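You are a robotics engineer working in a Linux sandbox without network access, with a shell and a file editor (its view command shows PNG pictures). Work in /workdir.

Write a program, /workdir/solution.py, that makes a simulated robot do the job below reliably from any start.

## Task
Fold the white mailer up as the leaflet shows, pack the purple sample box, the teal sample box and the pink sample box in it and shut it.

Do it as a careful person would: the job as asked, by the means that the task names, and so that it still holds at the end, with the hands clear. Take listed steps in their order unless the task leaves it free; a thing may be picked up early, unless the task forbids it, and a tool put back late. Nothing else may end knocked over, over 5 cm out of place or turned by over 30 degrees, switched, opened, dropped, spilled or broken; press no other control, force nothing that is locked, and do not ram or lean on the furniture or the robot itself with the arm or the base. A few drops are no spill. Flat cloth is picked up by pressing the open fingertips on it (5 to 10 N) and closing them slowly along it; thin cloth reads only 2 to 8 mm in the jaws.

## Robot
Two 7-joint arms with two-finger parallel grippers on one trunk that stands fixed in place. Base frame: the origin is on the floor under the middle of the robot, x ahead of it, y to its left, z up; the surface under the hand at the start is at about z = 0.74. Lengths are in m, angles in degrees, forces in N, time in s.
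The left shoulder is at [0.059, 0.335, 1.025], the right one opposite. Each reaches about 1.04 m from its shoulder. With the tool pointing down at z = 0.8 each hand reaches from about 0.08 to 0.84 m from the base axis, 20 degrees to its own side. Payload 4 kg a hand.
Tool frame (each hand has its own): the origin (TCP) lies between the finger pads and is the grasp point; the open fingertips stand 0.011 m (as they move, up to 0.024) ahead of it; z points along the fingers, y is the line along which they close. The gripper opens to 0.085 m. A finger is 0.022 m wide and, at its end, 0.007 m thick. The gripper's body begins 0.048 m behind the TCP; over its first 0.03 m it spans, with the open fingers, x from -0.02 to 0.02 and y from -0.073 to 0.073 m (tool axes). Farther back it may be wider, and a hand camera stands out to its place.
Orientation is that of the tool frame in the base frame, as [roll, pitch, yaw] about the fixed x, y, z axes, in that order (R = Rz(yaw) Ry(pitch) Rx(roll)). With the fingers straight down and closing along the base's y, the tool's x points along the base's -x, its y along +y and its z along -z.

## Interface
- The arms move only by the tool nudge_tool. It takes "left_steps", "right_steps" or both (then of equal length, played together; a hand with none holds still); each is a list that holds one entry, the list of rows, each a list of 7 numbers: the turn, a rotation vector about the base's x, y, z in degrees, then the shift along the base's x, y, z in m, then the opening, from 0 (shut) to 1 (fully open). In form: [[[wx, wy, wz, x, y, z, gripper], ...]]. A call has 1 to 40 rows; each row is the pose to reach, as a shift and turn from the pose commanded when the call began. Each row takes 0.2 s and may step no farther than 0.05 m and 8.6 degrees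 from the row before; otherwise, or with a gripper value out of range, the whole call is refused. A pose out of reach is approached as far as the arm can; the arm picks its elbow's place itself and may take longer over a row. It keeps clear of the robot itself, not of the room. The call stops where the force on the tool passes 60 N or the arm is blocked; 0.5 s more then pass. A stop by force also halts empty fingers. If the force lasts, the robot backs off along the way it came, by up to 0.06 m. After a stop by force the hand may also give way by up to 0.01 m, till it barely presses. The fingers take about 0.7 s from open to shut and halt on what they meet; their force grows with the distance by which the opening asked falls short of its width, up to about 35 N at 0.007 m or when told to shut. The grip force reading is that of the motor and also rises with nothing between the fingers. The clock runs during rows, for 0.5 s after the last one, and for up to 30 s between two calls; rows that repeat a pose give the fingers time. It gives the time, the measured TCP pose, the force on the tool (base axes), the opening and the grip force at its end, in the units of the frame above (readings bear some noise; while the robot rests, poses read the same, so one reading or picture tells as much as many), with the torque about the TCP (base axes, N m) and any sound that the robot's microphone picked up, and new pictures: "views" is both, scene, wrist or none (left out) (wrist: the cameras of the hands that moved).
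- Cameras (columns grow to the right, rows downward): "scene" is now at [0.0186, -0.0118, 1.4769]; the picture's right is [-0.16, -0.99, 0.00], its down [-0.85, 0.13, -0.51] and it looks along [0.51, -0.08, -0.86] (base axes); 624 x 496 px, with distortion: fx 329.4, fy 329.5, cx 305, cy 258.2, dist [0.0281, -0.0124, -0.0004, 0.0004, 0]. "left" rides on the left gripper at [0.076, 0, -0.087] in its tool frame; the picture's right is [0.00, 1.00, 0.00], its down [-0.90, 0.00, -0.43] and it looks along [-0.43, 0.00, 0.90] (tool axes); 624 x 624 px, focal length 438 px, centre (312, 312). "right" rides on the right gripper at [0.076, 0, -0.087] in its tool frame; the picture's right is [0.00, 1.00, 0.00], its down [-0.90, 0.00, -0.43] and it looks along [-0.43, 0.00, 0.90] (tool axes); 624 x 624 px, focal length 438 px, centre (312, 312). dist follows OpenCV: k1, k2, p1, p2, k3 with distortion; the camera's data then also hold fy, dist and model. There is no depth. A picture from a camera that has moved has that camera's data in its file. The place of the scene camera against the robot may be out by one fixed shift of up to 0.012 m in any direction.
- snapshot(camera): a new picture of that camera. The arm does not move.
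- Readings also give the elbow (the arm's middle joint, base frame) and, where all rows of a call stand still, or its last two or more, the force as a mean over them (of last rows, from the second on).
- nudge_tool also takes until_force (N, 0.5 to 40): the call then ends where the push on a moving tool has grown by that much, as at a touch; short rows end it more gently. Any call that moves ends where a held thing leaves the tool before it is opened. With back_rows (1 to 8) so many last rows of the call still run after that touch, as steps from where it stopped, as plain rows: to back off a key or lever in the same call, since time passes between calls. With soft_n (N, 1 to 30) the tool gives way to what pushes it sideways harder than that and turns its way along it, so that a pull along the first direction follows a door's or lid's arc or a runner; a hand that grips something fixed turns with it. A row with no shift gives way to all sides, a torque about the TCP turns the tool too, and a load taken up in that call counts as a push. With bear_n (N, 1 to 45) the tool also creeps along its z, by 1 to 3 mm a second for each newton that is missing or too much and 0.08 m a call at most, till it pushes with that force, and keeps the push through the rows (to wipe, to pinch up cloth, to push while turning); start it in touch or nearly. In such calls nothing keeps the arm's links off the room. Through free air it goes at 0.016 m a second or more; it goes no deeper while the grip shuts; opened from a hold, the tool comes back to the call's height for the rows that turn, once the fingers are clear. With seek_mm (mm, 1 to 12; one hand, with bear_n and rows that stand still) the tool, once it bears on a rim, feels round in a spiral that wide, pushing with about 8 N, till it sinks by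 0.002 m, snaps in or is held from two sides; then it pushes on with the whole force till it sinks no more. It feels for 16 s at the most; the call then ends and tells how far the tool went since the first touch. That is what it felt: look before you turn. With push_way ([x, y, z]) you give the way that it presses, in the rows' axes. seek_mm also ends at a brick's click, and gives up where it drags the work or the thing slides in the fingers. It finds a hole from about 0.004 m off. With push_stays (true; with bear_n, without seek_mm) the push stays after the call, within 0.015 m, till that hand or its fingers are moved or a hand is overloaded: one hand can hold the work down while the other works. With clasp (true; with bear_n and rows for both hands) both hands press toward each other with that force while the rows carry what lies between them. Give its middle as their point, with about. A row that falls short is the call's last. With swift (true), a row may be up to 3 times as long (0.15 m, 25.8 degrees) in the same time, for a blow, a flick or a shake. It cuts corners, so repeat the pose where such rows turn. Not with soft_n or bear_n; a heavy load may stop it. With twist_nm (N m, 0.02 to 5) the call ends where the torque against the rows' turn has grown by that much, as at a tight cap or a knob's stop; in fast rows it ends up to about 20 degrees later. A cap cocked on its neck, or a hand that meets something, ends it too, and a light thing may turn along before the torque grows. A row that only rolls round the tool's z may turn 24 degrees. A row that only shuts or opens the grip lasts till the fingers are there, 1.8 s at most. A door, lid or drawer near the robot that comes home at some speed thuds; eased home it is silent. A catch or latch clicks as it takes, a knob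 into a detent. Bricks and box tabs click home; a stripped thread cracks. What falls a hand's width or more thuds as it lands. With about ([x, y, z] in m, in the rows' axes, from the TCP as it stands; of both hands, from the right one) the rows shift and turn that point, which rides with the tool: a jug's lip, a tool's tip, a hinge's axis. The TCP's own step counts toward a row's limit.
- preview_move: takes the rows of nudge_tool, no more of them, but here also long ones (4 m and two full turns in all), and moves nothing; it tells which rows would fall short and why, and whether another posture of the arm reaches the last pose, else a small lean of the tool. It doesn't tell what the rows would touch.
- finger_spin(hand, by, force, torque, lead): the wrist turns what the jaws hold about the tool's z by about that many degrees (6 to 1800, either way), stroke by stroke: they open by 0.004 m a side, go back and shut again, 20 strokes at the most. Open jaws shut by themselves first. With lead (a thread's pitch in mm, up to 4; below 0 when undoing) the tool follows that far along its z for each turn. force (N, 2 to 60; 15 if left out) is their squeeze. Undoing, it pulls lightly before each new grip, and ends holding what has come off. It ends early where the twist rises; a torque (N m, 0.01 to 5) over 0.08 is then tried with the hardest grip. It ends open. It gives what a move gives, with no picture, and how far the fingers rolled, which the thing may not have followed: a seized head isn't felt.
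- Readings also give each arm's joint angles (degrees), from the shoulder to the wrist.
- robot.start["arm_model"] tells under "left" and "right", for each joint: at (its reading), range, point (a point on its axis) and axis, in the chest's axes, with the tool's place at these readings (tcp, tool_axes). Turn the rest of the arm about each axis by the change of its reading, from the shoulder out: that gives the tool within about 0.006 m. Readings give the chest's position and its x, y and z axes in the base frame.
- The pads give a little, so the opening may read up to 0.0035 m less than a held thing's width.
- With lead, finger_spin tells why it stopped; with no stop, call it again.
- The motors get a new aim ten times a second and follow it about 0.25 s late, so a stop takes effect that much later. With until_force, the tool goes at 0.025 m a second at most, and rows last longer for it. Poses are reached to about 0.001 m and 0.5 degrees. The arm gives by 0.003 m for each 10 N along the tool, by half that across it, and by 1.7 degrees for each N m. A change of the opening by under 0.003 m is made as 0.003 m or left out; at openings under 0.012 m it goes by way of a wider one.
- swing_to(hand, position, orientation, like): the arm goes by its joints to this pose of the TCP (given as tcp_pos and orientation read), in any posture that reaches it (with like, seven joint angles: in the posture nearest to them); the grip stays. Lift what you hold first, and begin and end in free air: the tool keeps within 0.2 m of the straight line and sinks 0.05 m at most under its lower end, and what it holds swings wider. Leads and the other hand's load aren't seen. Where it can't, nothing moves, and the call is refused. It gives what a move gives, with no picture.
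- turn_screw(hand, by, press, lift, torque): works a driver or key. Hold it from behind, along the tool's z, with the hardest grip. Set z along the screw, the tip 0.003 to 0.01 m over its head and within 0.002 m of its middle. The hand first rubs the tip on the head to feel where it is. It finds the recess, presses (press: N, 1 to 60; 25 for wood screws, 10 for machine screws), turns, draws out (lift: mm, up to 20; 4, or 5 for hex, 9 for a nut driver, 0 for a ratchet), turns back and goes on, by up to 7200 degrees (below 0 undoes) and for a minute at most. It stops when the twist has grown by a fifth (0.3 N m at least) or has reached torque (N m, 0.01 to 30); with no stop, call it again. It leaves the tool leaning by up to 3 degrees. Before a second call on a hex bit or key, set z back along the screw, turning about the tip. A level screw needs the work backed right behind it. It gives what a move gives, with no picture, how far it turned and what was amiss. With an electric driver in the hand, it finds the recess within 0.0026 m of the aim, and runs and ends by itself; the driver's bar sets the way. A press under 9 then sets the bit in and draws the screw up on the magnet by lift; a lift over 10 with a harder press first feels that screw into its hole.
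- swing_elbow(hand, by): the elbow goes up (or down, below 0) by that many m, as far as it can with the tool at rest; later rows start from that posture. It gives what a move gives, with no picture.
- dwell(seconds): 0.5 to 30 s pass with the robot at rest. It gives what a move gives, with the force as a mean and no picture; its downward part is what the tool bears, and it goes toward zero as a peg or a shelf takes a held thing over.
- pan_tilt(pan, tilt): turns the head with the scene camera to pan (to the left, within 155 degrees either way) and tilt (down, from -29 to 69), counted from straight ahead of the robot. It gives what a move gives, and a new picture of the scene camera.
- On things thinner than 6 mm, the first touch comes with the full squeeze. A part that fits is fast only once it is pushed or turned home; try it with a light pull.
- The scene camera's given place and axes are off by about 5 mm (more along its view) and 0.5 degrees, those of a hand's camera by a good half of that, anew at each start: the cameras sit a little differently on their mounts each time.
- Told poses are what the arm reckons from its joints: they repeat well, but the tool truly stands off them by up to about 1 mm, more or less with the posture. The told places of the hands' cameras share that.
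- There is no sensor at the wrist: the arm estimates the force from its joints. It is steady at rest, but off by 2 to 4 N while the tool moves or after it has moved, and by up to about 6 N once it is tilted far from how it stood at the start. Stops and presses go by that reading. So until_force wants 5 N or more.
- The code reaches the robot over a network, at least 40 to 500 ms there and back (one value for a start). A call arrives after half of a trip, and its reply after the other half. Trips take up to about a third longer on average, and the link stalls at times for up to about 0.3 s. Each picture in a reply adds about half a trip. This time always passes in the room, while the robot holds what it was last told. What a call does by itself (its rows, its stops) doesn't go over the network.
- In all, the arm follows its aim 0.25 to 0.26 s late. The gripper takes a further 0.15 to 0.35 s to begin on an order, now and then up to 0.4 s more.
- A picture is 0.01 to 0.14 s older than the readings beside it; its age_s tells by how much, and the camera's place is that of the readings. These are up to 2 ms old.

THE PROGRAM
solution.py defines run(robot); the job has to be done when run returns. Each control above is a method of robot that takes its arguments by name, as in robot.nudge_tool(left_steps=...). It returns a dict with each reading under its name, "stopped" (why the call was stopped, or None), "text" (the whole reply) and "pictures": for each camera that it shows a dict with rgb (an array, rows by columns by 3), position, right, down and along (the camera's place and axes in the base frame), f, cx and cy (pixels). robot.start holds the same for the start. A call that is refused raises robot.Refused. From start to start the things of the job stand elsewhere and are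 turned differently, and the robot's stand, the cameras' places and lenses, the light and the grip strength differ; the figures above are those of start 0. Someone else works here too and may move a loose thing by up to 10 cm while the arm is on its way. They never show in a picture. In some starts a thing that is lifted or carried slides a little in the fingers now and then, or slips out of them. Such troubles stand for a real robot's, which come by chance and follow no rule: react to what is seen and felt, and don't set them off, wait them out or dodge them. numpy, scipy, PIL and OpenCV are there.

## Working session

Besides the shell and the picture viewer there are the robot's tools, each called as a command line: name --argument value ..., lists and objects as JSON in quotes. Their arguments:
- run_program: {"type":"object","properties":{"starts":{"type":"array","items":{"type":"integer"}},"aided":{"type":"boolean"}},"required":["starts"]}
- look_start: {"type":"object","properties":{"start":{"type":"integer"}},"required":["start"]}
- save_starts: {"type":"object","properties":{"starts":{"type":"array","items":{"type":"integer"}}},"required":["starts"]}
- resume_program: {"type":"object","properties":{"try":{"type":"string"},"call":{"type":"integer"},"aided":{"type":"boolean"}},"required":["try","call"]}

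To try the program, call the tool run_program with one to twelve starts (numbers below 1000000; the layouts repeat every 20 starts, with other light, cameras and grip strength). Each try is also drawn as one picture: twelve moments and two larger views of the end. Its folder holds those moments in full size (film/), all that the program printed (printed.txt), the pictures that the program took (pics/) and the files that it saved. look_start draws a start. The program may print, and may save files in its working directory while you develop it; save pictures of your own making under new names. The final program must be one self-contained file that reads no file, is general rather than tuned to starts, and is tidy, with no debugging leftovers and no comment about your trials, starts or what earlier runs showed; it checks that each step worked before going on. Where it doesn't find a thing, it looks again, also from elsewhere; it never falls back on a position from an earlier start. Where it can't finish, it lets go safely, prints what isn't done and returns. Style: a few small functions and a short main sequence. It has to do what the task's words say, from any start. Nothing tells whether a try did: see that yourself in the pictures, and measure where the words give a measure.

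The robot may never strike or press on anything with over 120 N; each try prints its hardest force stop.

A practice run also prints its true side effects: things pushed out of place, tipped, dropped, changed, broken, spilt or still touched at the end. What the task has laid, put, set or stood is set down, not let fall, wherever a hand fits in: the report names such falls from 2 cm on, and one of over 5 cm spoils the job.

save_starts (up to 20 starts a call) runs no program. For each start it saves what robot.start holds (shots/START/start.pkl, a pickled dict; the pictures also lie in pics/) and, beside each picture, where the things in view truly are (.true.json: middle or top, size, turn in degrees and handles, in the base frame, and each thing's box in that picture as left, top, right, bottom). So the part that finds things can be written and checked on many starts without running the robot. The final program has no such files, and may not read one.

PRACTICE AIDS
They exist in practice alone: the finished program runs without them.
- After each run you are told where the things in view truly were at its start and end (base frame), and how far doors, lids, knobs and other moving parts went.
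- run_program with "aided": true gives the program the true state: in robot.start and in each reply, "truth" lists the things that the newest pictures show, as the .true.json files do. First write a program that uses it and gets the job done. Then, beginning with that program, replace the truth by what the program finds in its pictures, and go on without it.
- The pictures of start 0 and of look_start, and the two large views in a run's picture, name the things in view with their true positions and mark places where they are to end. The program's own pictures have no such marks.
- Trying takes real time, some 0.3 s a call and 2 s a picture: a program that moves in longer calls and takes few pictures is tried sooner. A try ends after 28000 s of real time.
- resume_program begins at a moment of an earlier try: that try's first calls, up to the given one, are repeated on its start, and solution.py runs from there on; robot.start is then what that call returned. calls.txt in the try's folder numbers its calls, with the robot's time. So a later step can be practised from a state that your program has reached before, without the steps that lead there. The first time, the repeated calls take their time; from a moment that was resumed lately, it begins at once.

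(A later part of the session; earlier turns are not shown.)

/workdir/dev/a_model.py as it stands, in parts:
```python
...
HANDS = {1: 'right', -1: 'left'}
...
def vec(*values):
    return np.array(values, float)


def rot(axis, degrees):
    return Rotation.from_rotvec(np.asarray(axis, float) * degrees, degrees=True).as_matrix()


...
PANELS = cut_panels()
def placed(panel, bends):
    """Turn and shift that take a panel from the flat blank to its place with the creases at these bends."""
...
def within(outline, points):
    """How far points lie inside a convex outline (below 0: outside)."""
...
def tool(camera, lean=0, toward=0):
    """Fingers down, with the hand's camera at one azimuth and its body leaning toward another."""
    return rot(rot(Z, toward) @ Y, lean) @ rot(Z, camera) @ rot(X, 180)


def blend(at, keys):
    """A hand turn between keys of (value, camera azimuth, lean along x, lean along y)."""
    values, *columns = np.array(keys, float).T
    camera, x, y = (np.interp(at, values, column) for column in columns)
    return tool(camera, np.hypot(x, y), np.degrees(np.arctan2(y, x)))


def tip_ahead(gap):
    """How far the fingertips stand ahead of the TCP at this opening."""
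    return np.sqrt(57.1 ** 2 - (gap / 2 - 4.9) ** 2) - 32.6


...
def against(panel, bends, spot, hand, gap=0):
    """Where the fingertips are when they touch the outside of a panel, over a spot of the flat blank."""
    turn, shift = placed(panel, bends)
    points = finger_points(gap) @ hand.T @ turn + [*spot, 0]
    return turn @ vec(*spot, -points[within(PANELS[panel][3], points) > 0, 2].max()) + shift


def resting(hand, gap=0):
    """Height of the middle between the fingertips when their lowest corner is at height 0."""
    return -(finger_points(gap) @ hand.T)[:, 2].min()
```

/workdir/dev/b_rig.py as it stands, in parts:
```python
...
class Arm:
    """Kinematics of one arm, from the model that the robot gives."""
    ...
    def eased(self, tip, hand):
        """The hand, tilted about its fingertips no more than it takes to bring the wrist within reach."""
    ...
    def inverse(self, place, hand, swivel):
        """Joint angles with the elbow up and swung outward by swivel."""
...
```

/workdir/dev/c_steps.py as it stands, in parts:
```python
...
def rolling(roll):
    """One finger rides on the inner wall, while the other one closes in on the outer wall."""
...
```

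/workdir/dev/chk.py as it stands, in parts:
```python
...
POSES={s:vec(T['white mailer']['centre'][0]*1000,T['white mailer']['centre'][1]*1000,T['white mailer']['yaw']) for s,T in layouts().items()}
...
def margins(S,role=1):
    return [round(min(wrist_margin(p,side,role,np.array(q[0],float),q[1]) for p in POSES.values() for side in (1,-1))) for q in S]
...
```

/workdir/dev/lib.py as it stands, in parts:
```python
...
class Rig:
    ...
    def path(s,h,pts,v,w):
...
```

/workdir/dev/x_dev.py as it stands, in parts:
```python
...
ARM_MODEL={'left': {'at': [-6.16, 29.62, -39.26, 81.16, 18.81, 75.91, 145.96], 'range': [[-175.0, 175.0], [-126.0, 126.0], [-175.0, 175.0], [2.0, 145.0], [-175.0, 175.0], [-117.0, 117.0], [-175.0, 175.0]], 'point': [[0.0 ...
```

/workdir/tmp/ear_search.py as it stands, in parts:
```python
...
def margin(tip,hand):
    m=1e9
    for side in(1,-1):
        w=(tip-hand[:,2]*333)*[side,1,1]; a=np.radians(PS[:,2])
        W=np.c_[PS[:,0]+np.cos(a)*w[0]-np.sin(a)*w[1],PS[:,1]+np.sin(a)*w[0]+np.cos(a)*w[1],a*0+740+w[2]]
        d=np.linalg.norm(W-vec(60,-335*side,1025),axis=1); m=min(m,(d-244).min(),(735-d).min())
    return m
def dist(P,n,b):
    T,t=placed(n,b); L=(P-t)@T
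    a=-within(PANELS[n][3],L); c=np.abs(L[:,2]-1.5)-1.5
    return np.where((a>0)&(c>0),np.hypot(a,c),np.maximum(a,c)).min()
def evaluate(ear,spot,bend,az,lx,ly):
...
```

```bash
cd /workdir; cat > tmp/p1.py <<'EOF'
import sys; sys.path.insert(0,'/workdir/tmp')
from ear_search import *
ARMS={n:Arm(ARM_MODEL[n],[0,0,1.0248]) for n in ('left','right')}
def jrange(states,role=1,swivel=25):
    Q=[]
    for s,p in POSES.items():
        for side in(1,-1):
            turn=rot(Z,p[2])*[side,1,1]
            for tip,hand,gap,*_ in states:
                H=turn@hand*[1,side,1]; t=vec(*p[:2],740)+turn@tip; arm=ARMS[HANDS[side*role]]; H=arm.eased(t,H)
                q=arm.inverse(t-H[:,2]*tip_ahead(gap),H,swivel); Q.append((s,side,*q))
    Q=np.array(Q); Q[:,8]=np.where(Q[:,8]<-100,Q[:,8]+360,Q[:,8])
    w=Q[np.argsort(-Q[:,8])]; seen={}
    for r in w: seen.setdefault((int(r[0]),int(r[1])),round(r[8]))
    print('  j5',Q[:,6].min().round(),Q[:,6].max().round(),'j6',Q[:,7].min().round(),Q[:,7].max().round(),'j7',Q[:,8].min().round(),list(seen.items())[:6])
def ear_path(ear,spot,keys):
    print(ear); S=[]
    for bend in(-15,0,15,30,45,60,75,90,105,120,135,150):
        K=np.array(keys,float); a=[np.interp(bend,K[:,0],K[:,i]) for i in(1,2,3)]
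        r=evaluate(ear,spot,bend,*a); print('  ',bend,r and f"m{r[0]:.0f} c{r[1]:.0f} r{r[2]:.0f} h{r[3]:.0f}{'K' if r[4] else ''}",end=';')
        hand=blend(bend,keys); tip=against(ear,{'front':84,'back':84,ear:bend},spot,hand); tip[2]=6+resting(hand); S.append((tip,hand,0))
    print(); jrange(S[::3]+S[-1:])
if __name__=='__main__':
    ear_path('right back ear',(125,69),[(0,250,32,8),(30,250,26,3),(60,250,12,-9),(75,250,5,-13),(90,250,-3,-15),(105,255,-8,-17),(150,255,-7,-20)])
    ear_path('right back ear',(125,69),[(0,240,35,8),(30,240,27,5),(60,240,12,-9),(75,240,5,-13),(90,240,-3,-15),(105,245,-8,-17),(150,250,-7,-20)])
    ear_path('right front ear',(123,-69),[(0,160,14,17),(60,170,14,13),(90,185,10,10),(150,225,5,7)])
    for az in (270,255):
        S=[]
        for roll in(72,100,130,180):
            tip,hand,gap=rolling(roll); hand=blend(roll,[(118,az,20,0),(160,az,0,0)]); S.append((tip,hand,gap))
        print(az,margins(S)); jrange(S); jrange(S,swivel=0); jrange(S,swivel=50)
EOF
python3 tmp/p1.py
```

```text
right back ear
   -15 m18 c13 r53 h20;   0 m29 c19 r52 h16;   15 m12 c3 r46 h10;   30 None;   45 m0 c5 r31 h59;   60 m11 c4 r36 h57;   75 m8 c6 r43 h52;   90 m17 c14 r51 h45;   105 m21 c24 r52 h44;   120 m23 c24 r52 h32;   135 m31 c24 r52 h27;   150 m39 c18 r45 h15;
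  j5 -125.0 119.0 j6 -15.0 88.0 j7 1.0 [((8, -1), 248), ((4, -1), 242), ((0, 1), 237), ((10, -1), 222), ((6, -1), 222), ((13, 1), 212)]
right back ear
   -15 m15 c8 r52 h23;   0 m24 c20 r51 h19;   15 m12 c12 r44 h12;   30 None;   45 m2 c4 r36 h11;   60 None;   75 m9 c11 r38 h55;   90 m16 c16 r46 h48;   105 m21 c25 r48 h47;   120 m24 c20 r52 h39;   135 m30 c20 r52 h31;   150 m38 c18 r43 h15;
  j5 -137.0 119.0 j6 -15.0 90.0 j7 -9.0 [((0, 1), 253), ((1, -1), 244), ((6, -1), 241), ((4, -1), 240), ((10, -1), 224), ((8, -1), 221)]
right front ear
   -15 m15 c25 r37 h56K;   0 m6 c36 r47 h45K;   15 m8 c37 r52 h35;   30 m17 c35 r53 h27;   45 m28 c28 r52 h21;   60 m38 c22 r52 h18;   75 m56 c15 r49 h14;   90 m72 c13 r43 h7;   105 m86 c11 r31 h4;   120 m92 c14 r32 h4;   135 m93 c14 r33 h4;   150 m93 c10 r34 h4;
  j5 -110.0 19.0 j6 6.0 68.0 j7 13.0 [((11, 1), 125), ((13, -1), 123), ((1, 1), 116), ((0, 1), 115), ((2, 1), 114), ((10, 1), 114)]
270 [-1, 19, 48, 78]
  j5 -35.0 81.0 j6 -2.0 59.0 j7 31.0 [((1, 1), 206), ((6, 1), 205), ((11, 1), 204), ((7, -1), 203), ((13, -1), 202), ((8, 1), 201)]
  j5 -99.0 0.0 j6 7.0 61.0 j7 100.0 [((1, 1), 223), ((6, 1), 222), ((7, -1), 222), ((18, -1), 221), ((8, 1), 220), ((11, 1), 220)]
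  j5 -2.0 96.0 j6 11.0 65.0 j7 22.0 [((11, 1), 185), ((1, 1), 184), ((13, -1), 183), ((6, 1), 181), ((7, -1), 178), ((10, 1), 178)]
255 [-1, 19, 48, 78]
  j5 -35.0 81.0 j6 -2.0 59.0 j7 16.0 [((1, 1), 191), ((6, 1), 190), ((11, 1), 189), ((7, -1), 188), ((13, -1), 187), ((8, 1), 186)]
  j5 -99.0 0.0 j6 7.0 61.0 j7 85.0 [((1, 1), 208), ((6, 1), 207), ((7, -1), 207), ((18, -1), 206), ((8, 1), 205), ((11, 1), 205)]
  j5 -2.0 96.0 j6 11.0 65.0 j7 7.0 [((11, 1), 170), ((1, 1), 169), ((13, -1), 168), ((6, 1), 166), ((7, -1), 163), ((10, 1), 163)]
```

```bash
cd /workdir; cat > tmp/p2.py <<'EOF'
import sys; sys.path.insert(0,'/workdir/tmp')
from p1 import *
def path(ear,spot,keys,bends):
    print(ear); S=[]
    for bend in bends:
        hand=blend(bend,keys); b={'front':84,'back':84,ear:bend}; tip=against(ear,b,spot,hand); tip[2]=6+resting(hand); S.append((tip,hand,0))
        P=NF@hand.T+tip; F=FI@hand.T+tip; A=np.vstack([P,F])
        c=min((dist(A,n,{**b,'back':k,'front':k}),n) for n in('right wing','lid','back','front') for k in(70,86))
        T,t=placed(ear,{**b,'back':78,'front':78} if bend>90 else b); L=(A-t)@T; ok=within(PANELS[ear][3],L)>0; i=np.argmax(np.where(ok,L[:,2],-1e9))
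        print(f"  {bend}: ({tip[0]:.0f},{tip[1]:.0f}) m{margin(tip,hand):.0f} c{c[0]:.0f}{c[1][-2:]} r{L[i,0]-85:.0f} h{abs(L[i,1])-56.5:.0f} d{L[i,2]:.0f}",end=';')
    print(); jrange(S[::2])
if __name__=='__main__':
    path('right back ear',(127,69),[(0,20,37,9),(45,25,37,16),(90,30,40,20)],(-15,0,15,30,45,60,75,90))
    path('right back ear',(130,66),[(40,0,6,-14),(90,0,4,-15),(150,20,0,-19)],(35,45,60,75,90,105,120,135,150))
    path('right back ear',(127,66),[(40,10,6,-14),(90,0,4,-15),(150,25,0,-19)],(35,45,60,75,90,105,120,135,150))
    path('right front ear',(123,-69),[(0,-5,13,17),(60,0,14,13),(90,5,10,10),(150,40,5,7)],(-15,0,15,30,45,60,90,120,150))
    path('right front ear',(126,-66),[(0,0,13,17),(60,0,14,13),(90,5,10,10),(150,30,8,9)],(-15,0,15,30,45,60,90,120,150))
EOF
python3 tmp/p2.py
```

```text
right back ear
  -15: (118,96) m1 c7ng r52 h42 d0;  0: (127,79) m17 c19ng r52 h33 d0;  15: (130,63) m20 c21ng r52 h28 d-0;  30: (128,48) m22 c16ng r43 h16 d-0;  45: (123,37) m22 c13ng r46 h16 d-0;  60: (115,27) m25 c10ng r49 h15 d-0;  75: (107,20) m27 c6ng r38 h16 d-0;  90: (97,16) m26 c1ng r40 h16 d-0;
  j5 -133.0 -4.0 j6 17.0 94.0 j7 -65.0 [((1, -1), 28), ((4, -1), 24), ((0, 1), 19), ((10, -1), 9), ((6, -1), 9), ((13, 1), 4)]
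right back ear
  35: (138,54) m20 c-1ng r52 h22 d-0;  45: (132,41) m10 c1ng r53 h16 d1;  60: (123,28) m1 c-1ng r52 h8 d-0;  75: (110,18) m-1 c8ng r50 h7 d-0;  90: (98,13) m2 c6nt r44 h3 d-0;  105: (88,10) m2 c2nt r41 h10 d-0;  120: (77,10) m3 c1nt r49 h47 d-2;  135: (65,14) m10 c-0nt r53 h21 d-2;  150: (52,25) m25 c6nt r46 h14 d-2;
  j5 20.0 130.0 j6 7.0 55.0 j7 -96.0 [((13, -1), 258), ((2, 1), 249), ((11, 1), 246), ((1, 1), 245), ((10, 1), 244), ((14, -1), 239)]
right back ear
  35: (134,55) m22 c-1ng r47 h48 d6;  45: (130,44) m13 c1ng r45 h50 d3;  60: (121,30) m4 c-1ng r43 h52 d3;  75: (109,21) m2 c4ng r48 h7 d-0;  90: (98,16) m5 c8nt r41 h4 d-0;  105: (89,13) m4 c3nt r39 h10 d-1;  120: (79,13) m4 c1nt r47 h47 d-2;  135: (67,16) m11 c2nt r53 h32 d-2;  150: (55,26) m24 c7nt r52 h3 d-2;
  j5 20.0 128.0 j6 7.0 54.0 j7 -96.0 [((2, 1), 259), ((1, 1), 253), ((10, 1), 252), ((14, -1), 248), ((11, 1), 247), ((13, -1), 240)]
right front ear
  -15: (109,-116) m20 c17nt r23 h59 d20;  0: (123,-106) m12 c30nt r39 h53 d14;  15: (134,-92) m5 c40nt r48 h46 d2;  30: (134,-67) m14 c39nt r53 h32 d-0;  45: (129,-48) m25 c30ng r52 h24 d-0;  60: (120,-34) m36 c15ng r52 h18 d-0;  90: (98,-20) m72 c4ng r43 h4 d0;  120: (77,-19) m92 c3ng r32 h4 d0;  150: (59,-27) m93 c-1ng r35 h4 d0;
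  j5 -94.0 19.0 j6 5.0 68.0 j7 -100.0 [((2, 1), 260), ((18, -1), 260), ((3, 1), 260), ((8, 1), 259), ((9, -1), 259), ((7, -1), 258)]
right front ear
  -15: (112,-116) m17 c19nt r23 h58 d13;  0: (126,-105) m9 c32nt r39 h54 d14;  15: (137,-91) m3 c43nt r49 h46 d2;  30: (136,-64) m15 c40nt r52 h30 d0;  45: (130,-45) m27 c27ng r52 h21 d-0;  60: (121,-31) m38 c13ng r52 h15 d-0;  90: (98,-17) m74 c1ng r47 h4 d0;  120: (76,-16) m96 c-1ng r37 h4 d0;  150: (57,-25) m97 c0ng r41 h5 d-0;
  j5 -98.0 15.0 j6 5.0 69.0 j7 -100.0 [((9, -1), 260), ((17, -1), 260), ((12, -1), 260), ((8, 1), 259), ((19, 1), 259), ((16, -1), 259)]
```

```bash
cd /workdir; cat > tmp/p3.py <<'EOF'
import sys; sys.path.insert(0,'/workdir/tmp')
from p1 import *
from scipy import ndimage
AZ=np.arange(-75,46,15); LX=np.arange(-5,41,5); LY=np.arange(-25,21,5); BS=np.arange(-15,151,15)
NFs=NF[NF[:,2]>-215][::2]
def node(ear,spot,bend,az,lx,ly):
    hand=tool(az,np.hypot(lx,ly),np.degrees(np.arctan2(ly,lx)))
    b={'front':82,'back':82,ear:bend}
    tip=against(ear,b,spot,hand); tip[2]=6+resting(hand)
    m=margin(tip,hand)
    if m<-8: return 1e3
    A=np.vstack([NFs,FI])@hand.T+tip
    c=min([dist(A,n,{**b,'back':k,'front':77}) for n,k in(('right wing',72),('right wing',84),('lid',84),('back',84),('front',84))]+[dist(A,'right front ear',{'front':77})])
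    if c<-1: return 1e3
    T,t=placed(ear,b); L=(A-t)@T; ok=within(PANELS[ear][3],L)>0
    if not ok.any(): return 1e3
    i=np.argmax(np.where(ok,L[:,2],-1e9)); r,h=L[i,0]-85,abs(L[i,1])-56.5
    flop=h/max(r,5)*(max(0,-np.cos(np.radians(bend)))+.1)
    return (max(0,14-m)/12)**2+(max(0,11-c)/7)**2+3*flop**2+(max(0,L[i,2])/6)**2+.0001*az**2*.3
ear,spot='right back ear',(127,68)
C=np.array([[[[node(ear,spot,b,a,x,y) for y in LY] for x in LX] for a in AZ] for b in BS])
np.save('tmp/C.npy',C)
D=C[0].copy(); back=[]
moves=[(a,x,y) for a in(-1,0,1) for x in(-2,-1,0,1,2) for y in(-2,-1,0,1,2)]
for k in range(1,len(BS)):
    P=np.pad(D,((1,1),(2,2),(2,2)),constant_values=1e6)
    S=np.array([P[1+a:1+a+len(AZ),2+x:2+x+len(LX),2+y:2+y+len(LY)]+.06*(a*a+x*x+y*y) for a,x,y in moves])
    back.append(S.argmin(0)); D=S.min(0)+C[k]
i=np.array(np.unravel_index(D.argmin(),D.shape)); out=[]
for k in range(len(BS)-1,-1,-1):
    out.append((BS[k],AZ[i[0]],LX[i[1]],LY[i[2]],round(C[k][tuple(i)],2)))
    if k: i=i+moves[back[k-1][tuple(i)]]
print([tuple(map(float,o)) for o in out[::-1]])
EOF
time python3 tmp/p3.py
```

```text
[(-15.0, 0.0, 40.0, 5.0, 0.03), (0.0, 0.0, 35.0, 5.0, 0.02), (15.0, 0.0, 35.0, 10.0, 0.02), (30.0, 0.0, 30.0, 10.0, 0.55), (45.0, 0.0, 20.0, 0.0, 0.64), (60.0, -15.0, 15.0, -5.0, 0.42), (75.0, -30.0, 15.0, -5.0, 0.05), (90.0, -30.0, 15.0, -5.0, 0.06), (105.0, -45.0, 10.0, -10.0, 0.09), (120.0, -45.0, 5.0, -10.0, 0.08), (135.0, -45.0, 5.0, -15.0, 0.1), (150.0, -45.0, 5.0, -15.0, 0.24)]
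real	0m13.312s
user	0m13.460s
sys	0m0.044s
```

```bash
cd /workdir; python3 - <<'EOF'
import re
s=open('tmp/p1.py').read()
s=s.replace("Q[:,8]=np.where(Q[:,8]<-100,Q[:,8]+360,Q[:,8])","Q[:,8]=(Q[:,8]-mid+180)%360-180+mid").replace("def jrange(states,role=1,swivel=25):","def jrange(states,role=1,swivel=25,mid=-40):")
s=s.replace("w=Q[np.argsort(-Q[:,8])]","w=Q[np.argsort(-abs(Q[:,8]))]").replace("'j7',Q[:,8].min().round(),","'j7',Q[:,8].min().round(),Q[:,8].max().round(),")
open('tmp/p1.py','w').write(s)
EOF
dev/py <<'EOF'
sys.path.insert(0,'/workdir/tmp')
from p2 import *
path('right back ear',(127,68),[(0,0,37,7),(20,0,33,10),(45,-5,21,1),(60,-15,16,-4),(80,-30,15,-5),(105,-35,10,-10),(150,-35,4,-17)],(-15,0,15,30,45,60,75,90,105,120,135,150,150))
path('right front ear',(124,-68),[(0,0,13,17),(60,0,14,13),(90,10,10,7),(150,45,6,4)],(-15,0,15,30,45,60,90,120,150))
EOF
```

```text
right back ear
  -15: (118,97) m11 c7ng r47 h48 d-2;  0: (127,81) m20 c16ng r51 h44 d-1;  15: (130,64) m20 c13ng r52 h39 d0;  30: (130,52) m10 c0ng r52 h35 d-0;  45: (128,41) m5 c1ng r52 h29 d-0;  60: (122,31) m7 c7ng r53 h25 d0;  75: (112,22) m12 c8ng r52 h24 d-0;  90: (100,16) m21 c9ng r52 h19 d0;  105: (88,14) m15 c7ng r52 h7 d-0;  120: (75,15) m17 c9ng r48 h3 d-0;  135: (64,19) m19 c9ng r38 h6 d-0;  150: (55,25) m21 c8ng r41 h8 d-0;  150: (55,25) m21 c8ng r41 h8 d-0;
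  j5 -173.0 134.0 j6 -11.0 89.0 j7 -220.0 140.0 [((10, 1), -220), ((2, -1), -219), ((14, 1), -216), ((5, -1), -216), ((15, 1), -215), ((0, -1), -215)]
right front ear
  -15: (110,-116) m19 c17nt r21 h58 d13;  0: (124,-105) m11 c30nt r37 h55 d14;  15: (135,-92) m5 c41nt r47 h46 d2;  30: (135,-67) m13 c39nt r53 h33 d-0;  45: (129,-47) m26 c28ng r53 h24 d1;  60: (120,-33) m37 c14ng r52 h17 d-0;  90: (98,-19) m64 c5ng r43 h4 d0;  120: (76,-18) m77 c8nt r32 h3 d0;  150: (58,-27) m76 c-1ng r35 h3 d0;
  j5 -95.0 29.0 j6 5.0 69.0 j7 -174.0 -54.0 [((1, -1), -174), ((4, -1), -167), ((13, 1), -163), ((0, 1), -161), ((10, -1), -161), ((6, -1), -160)]
```

```bash
cd /workdir; sed -i 's/^AZ=np.arange(-75,46,15)/AZ=np.arange(int(sys.argv[1]),int(sys.argv[2]),15)/; s/+.0001\*az\*\*2\*.3//; s/LX=np.arange(-5,41,5)/LX=np.arange(-10,46,5)/' tmp/p3.py; python3 tmp/p3.py 105 241 & python3 tmp/p3.py 0 106; wait
```

```text
[(-15.0, 105.0, 45.0, 5.0, 0.12), (0.0, 105.0, 40.0, 10.0, 0.07), (15.0, 105.0, 35.0, 10.0, 0.03), (30.0, 90.0, 30.0, 10.0, 0.01), (45.0, 90.0, 25.0, 10.0, 0.01), (60.0, 75.0, 25.0, 10.0, 0.11), (75.0, 60.0, 20.0, 5.0, 0.43), (90.0, 45.0, 20.0, 0.0, 0.05), (105.0, 45.0, 20.0, -5.0, 0.48), (120.0, 30.0, 20.0, -5.0, 0.17), (135.0, 15.0, 15.0, -10.0, 0.45), (150.0, 15.0, 10.0, -15.0, 0.4)]
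[(-15.0, 240.0, 30.0, 0.0, 0.01), (0.0, 240.0, 25.0, 5.0, 0.0), (15.0, 225.0, 25.0, 5.0, 0.01), (30.0, 210.0, 20.0, 0.0, 0.11), (45.0, 195.0, 15.0, -5.0, 0.1), (60.0, 180.0, 10.0, -5.0, 0.0), (75.0, 165.0, 10.0, -5.0, 0.0), (90.0, 165.0, 10.0, -5.0, 0.0), (105.0, 165.0, 5.0, -10.0, 0.0), (120.0, 165.0, 5.0, -10.0, 0.04), (135.0, 165.0, 5.0, -15.0, 0.08), (150.0, 150.0, 5.0, -15.0, 0.21)]
```

```bash
cd /workdir; dev/py <<'EOF'
sys.path.insert(0,'/workdir/tmp')
import p1,p2
from p2 import *
p2.jrange=lambda S:p1.jrange(S,mid=60)
B_=(-15,0,15,30,45,60,75,90,105,120,135,150,150)
path('right back ear',(127,68),[(0,238,27,4),(30,210,20,0),(60,180,11,-5),(80,165,10,-6),(150,155,5,-16)],B_)
path('right back ear',(127,68),[(0,195,35,7),(30,195,23,2),(60,180,11,-5),(80,165,10,-6),(150,155,5,-16)],B_)
path('right back ear',(127,68),[(0,90,32,9),(45,90,25,10),(60,75,25,9),(90,45,20,0),(120,30,18,-6),(150,15,10,-15)],B_)
EOF
```

```text
right back ear
  -15: (119,91) m38 c-1ng r53 h25 d0;  0: (127,76) m24 c-1ng r52 h18 d0;  15: (130,64) m15 c-1ng r52 h18 d-0;  30: (130,51) m11 c-1ng r52 h17 d-0;  45: (127,40) m16 c-1ng r52 h17 d-0;  60: (121,30) m30 c-1ng r53 h17 d-0;  75: (111,21) m35 c-0ng r52 h15 d-0;  90: (99,16) m27 c-0ng r52 h11 d0;  105: (86,14) m23 c1ng r49 h3 d-1;  120: (75,15) m22 c4ng r37 h4 d0;  135: (65,19) m22 c5ng r40 h5 d0;  150: (55,25) m23 c3ng r43 h7 d-0;  150: (55,25) m23 c3ng r43 h7 d-0;
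  j5 -130.0 140.0 j6 -11.0 77.0 j7 -120.0 235.0 [((0, 1), 235), ((10, -1), 210), ((6, -1), 209), ((8, -1), 199), ((13, 1), 182), ((1, 1), 170)]
right back ear
  -15: (117,99) m10 c1ng r50 h45 d-2;  0: (127,81) m24 c3ng r52 h37 d0;  15: (131,67) m11 c-1ng r52 h31 d-0;  30: (131,53) m8 c-1ng r52 h25 d-0;  45: (127,41) m13 c1ng r53 h22 d-0;  60: (121,30) m30 c-1ng r53 h17 d-0;  75: (111,21) m35 c-0ng r52 h15 d-0;  90: (99,16) m27 c-0ng r52 h11 d0;  105: (86,14) m23 c1ng r49 h3 d-1;  120: (75,15) m22 c4ng r37 h4 d0;  135: (65,19) m22 c5ng r40 h5 d0;  150: (55,25) m23 c3ng r43 h7 d-0;  150: (55,25) m23 c3ng r43 h7 d-0;
  j5 -144.0 154.0 j6 -16.0 88.0 j7 -106.0 213.0 [((4, -1), 213), ((0, 1), 211), ((1, -1), 200), ((10, -1), 197), ((6, -1), 197), ((13, 1), 190)]
right back ear
  -15: (122,82) m17 c8ng r48 h14 d0;  0: (127,70) m28 c-1ng r37 h15 d-0;  15: (129,60) m28 c-1ng r39 h14 d-0;  30: (128,49) m26 c8ng r41 h22 d-0;  45: (125,38) m28 c1ng r44 h21 d-0;  60: (118,28) m20 c2ng r43 h21 d-0;  75: (109,21) m11 c-1ng r42 h19 d-0;  90: (99,16) m11 c-1ng r42 h18 d-0;  105: (88,14) m16 c-1ng r45 h13 d-0;  120: (76,14) m23 c-1ng r46 h13 d-1;  135: (65,18) m16 c-1ng r48 h13 d-2;  150: (55,26) m17 c-1id r50 h15 d-1;  150: (55,26) m17 c-1id r50 h15 d-1;
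  j5 -168.0 149.0 j6 -15.0 89.0 j7 -113.0 239.0 [((14, -1), 239), ((6, 1), 238), ((19, 1), 232), ((15, 1), 232), ((5, -1), 229), ((10, 1), 226)]
```

```bash
cd /workdir; sed -i 's/\[::2\]$//' tmp/p3.py; grep -n NFs= tmp/p3.py; python3 tmp/p3.py 105 241 & python3 tmp/p3.py 0 106; wait; python3 tmp/p3.py -15 46
```

```text
5:NFs=NF[NF[:,2]>-215]
[(-15.0, 15.0, 40.0, 5.0, 0.04), (0.0, 15.0, 35.0, 5.0, 0.02), (15.0, 15.0, 35.0, 10.0, 0.01), (30.0, 15.0, 35.0, 15.0, 0.01), (45.0, 15.0, 40.0, 15.0, 0.0), (60.0, 15.0, 35.0, 15.0, 0.12), (75.0, 0.0, 30.0, 10.0, 0.34), (90.0, 0.0, 20.0, 0.0, 2.55), (105.0, 0.0, 10.0, -10.0, 0.55), (120.0, 0.0, 5.0, -15.0, 0.23), (135.0, 0.0, 5.0, -15.0, 0.27), (150.0, 0.0, 0.0, -20.0, 0.33)]
[(-15.0, 240.0, 40.0, 5.0, 0.05), (0.0, 240.0, 40.0, 10.0, 0.01), (15.0, 225.0, 40.0, 10.0, 0.03), (30.0, 210.0, 35.0, 10.0, 0.17), (45.0, 195.0, 25.0, 5.0, 1.03), (60.0, 180.0, 25.0, 5.0, 1.1), (75.0, 165.0, 15.0, -5.0, 0.88), (90.0, 150.0, 10.0, -10.0, 0.53), (105.0, 150.0, 0.0, -15.0, 0.04), (120.0, 150.0, 0.0, -15.0, 0.02), (135.0, 150.0, 0.0, -15.0, 0.09), (150.0, 150.0, 0.0, -20.0, 0.17)]
[(-15.0, 15.0, 40.0, 5.0, 0.04), (0.0, 15.0, 35.0, 5.0, 0.02), (15.0, 15.0, 35.0, 10.0, 0.01), (30.0, 15.0, 35.0, 15.0, 0.01), (45.0, 15.0, 30.0, 10.0, 0.12), (60.0, 0.0, 25.0, 5.0, 0.88), (75.0, -15.0, 15.0, -5.0, 0.88), (90.0, 0.0, 10.0, -10.0, 1.01), (105.0, -15.0, 0.0, -15.0, 0.01), (120.0, -15.0, 0.0, -15.0, 0.03), (135.0, -15.0, 5.0, -15.0, 0.11), (150.0, 0.0, 0.0, -20.0, 0.33)]
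```

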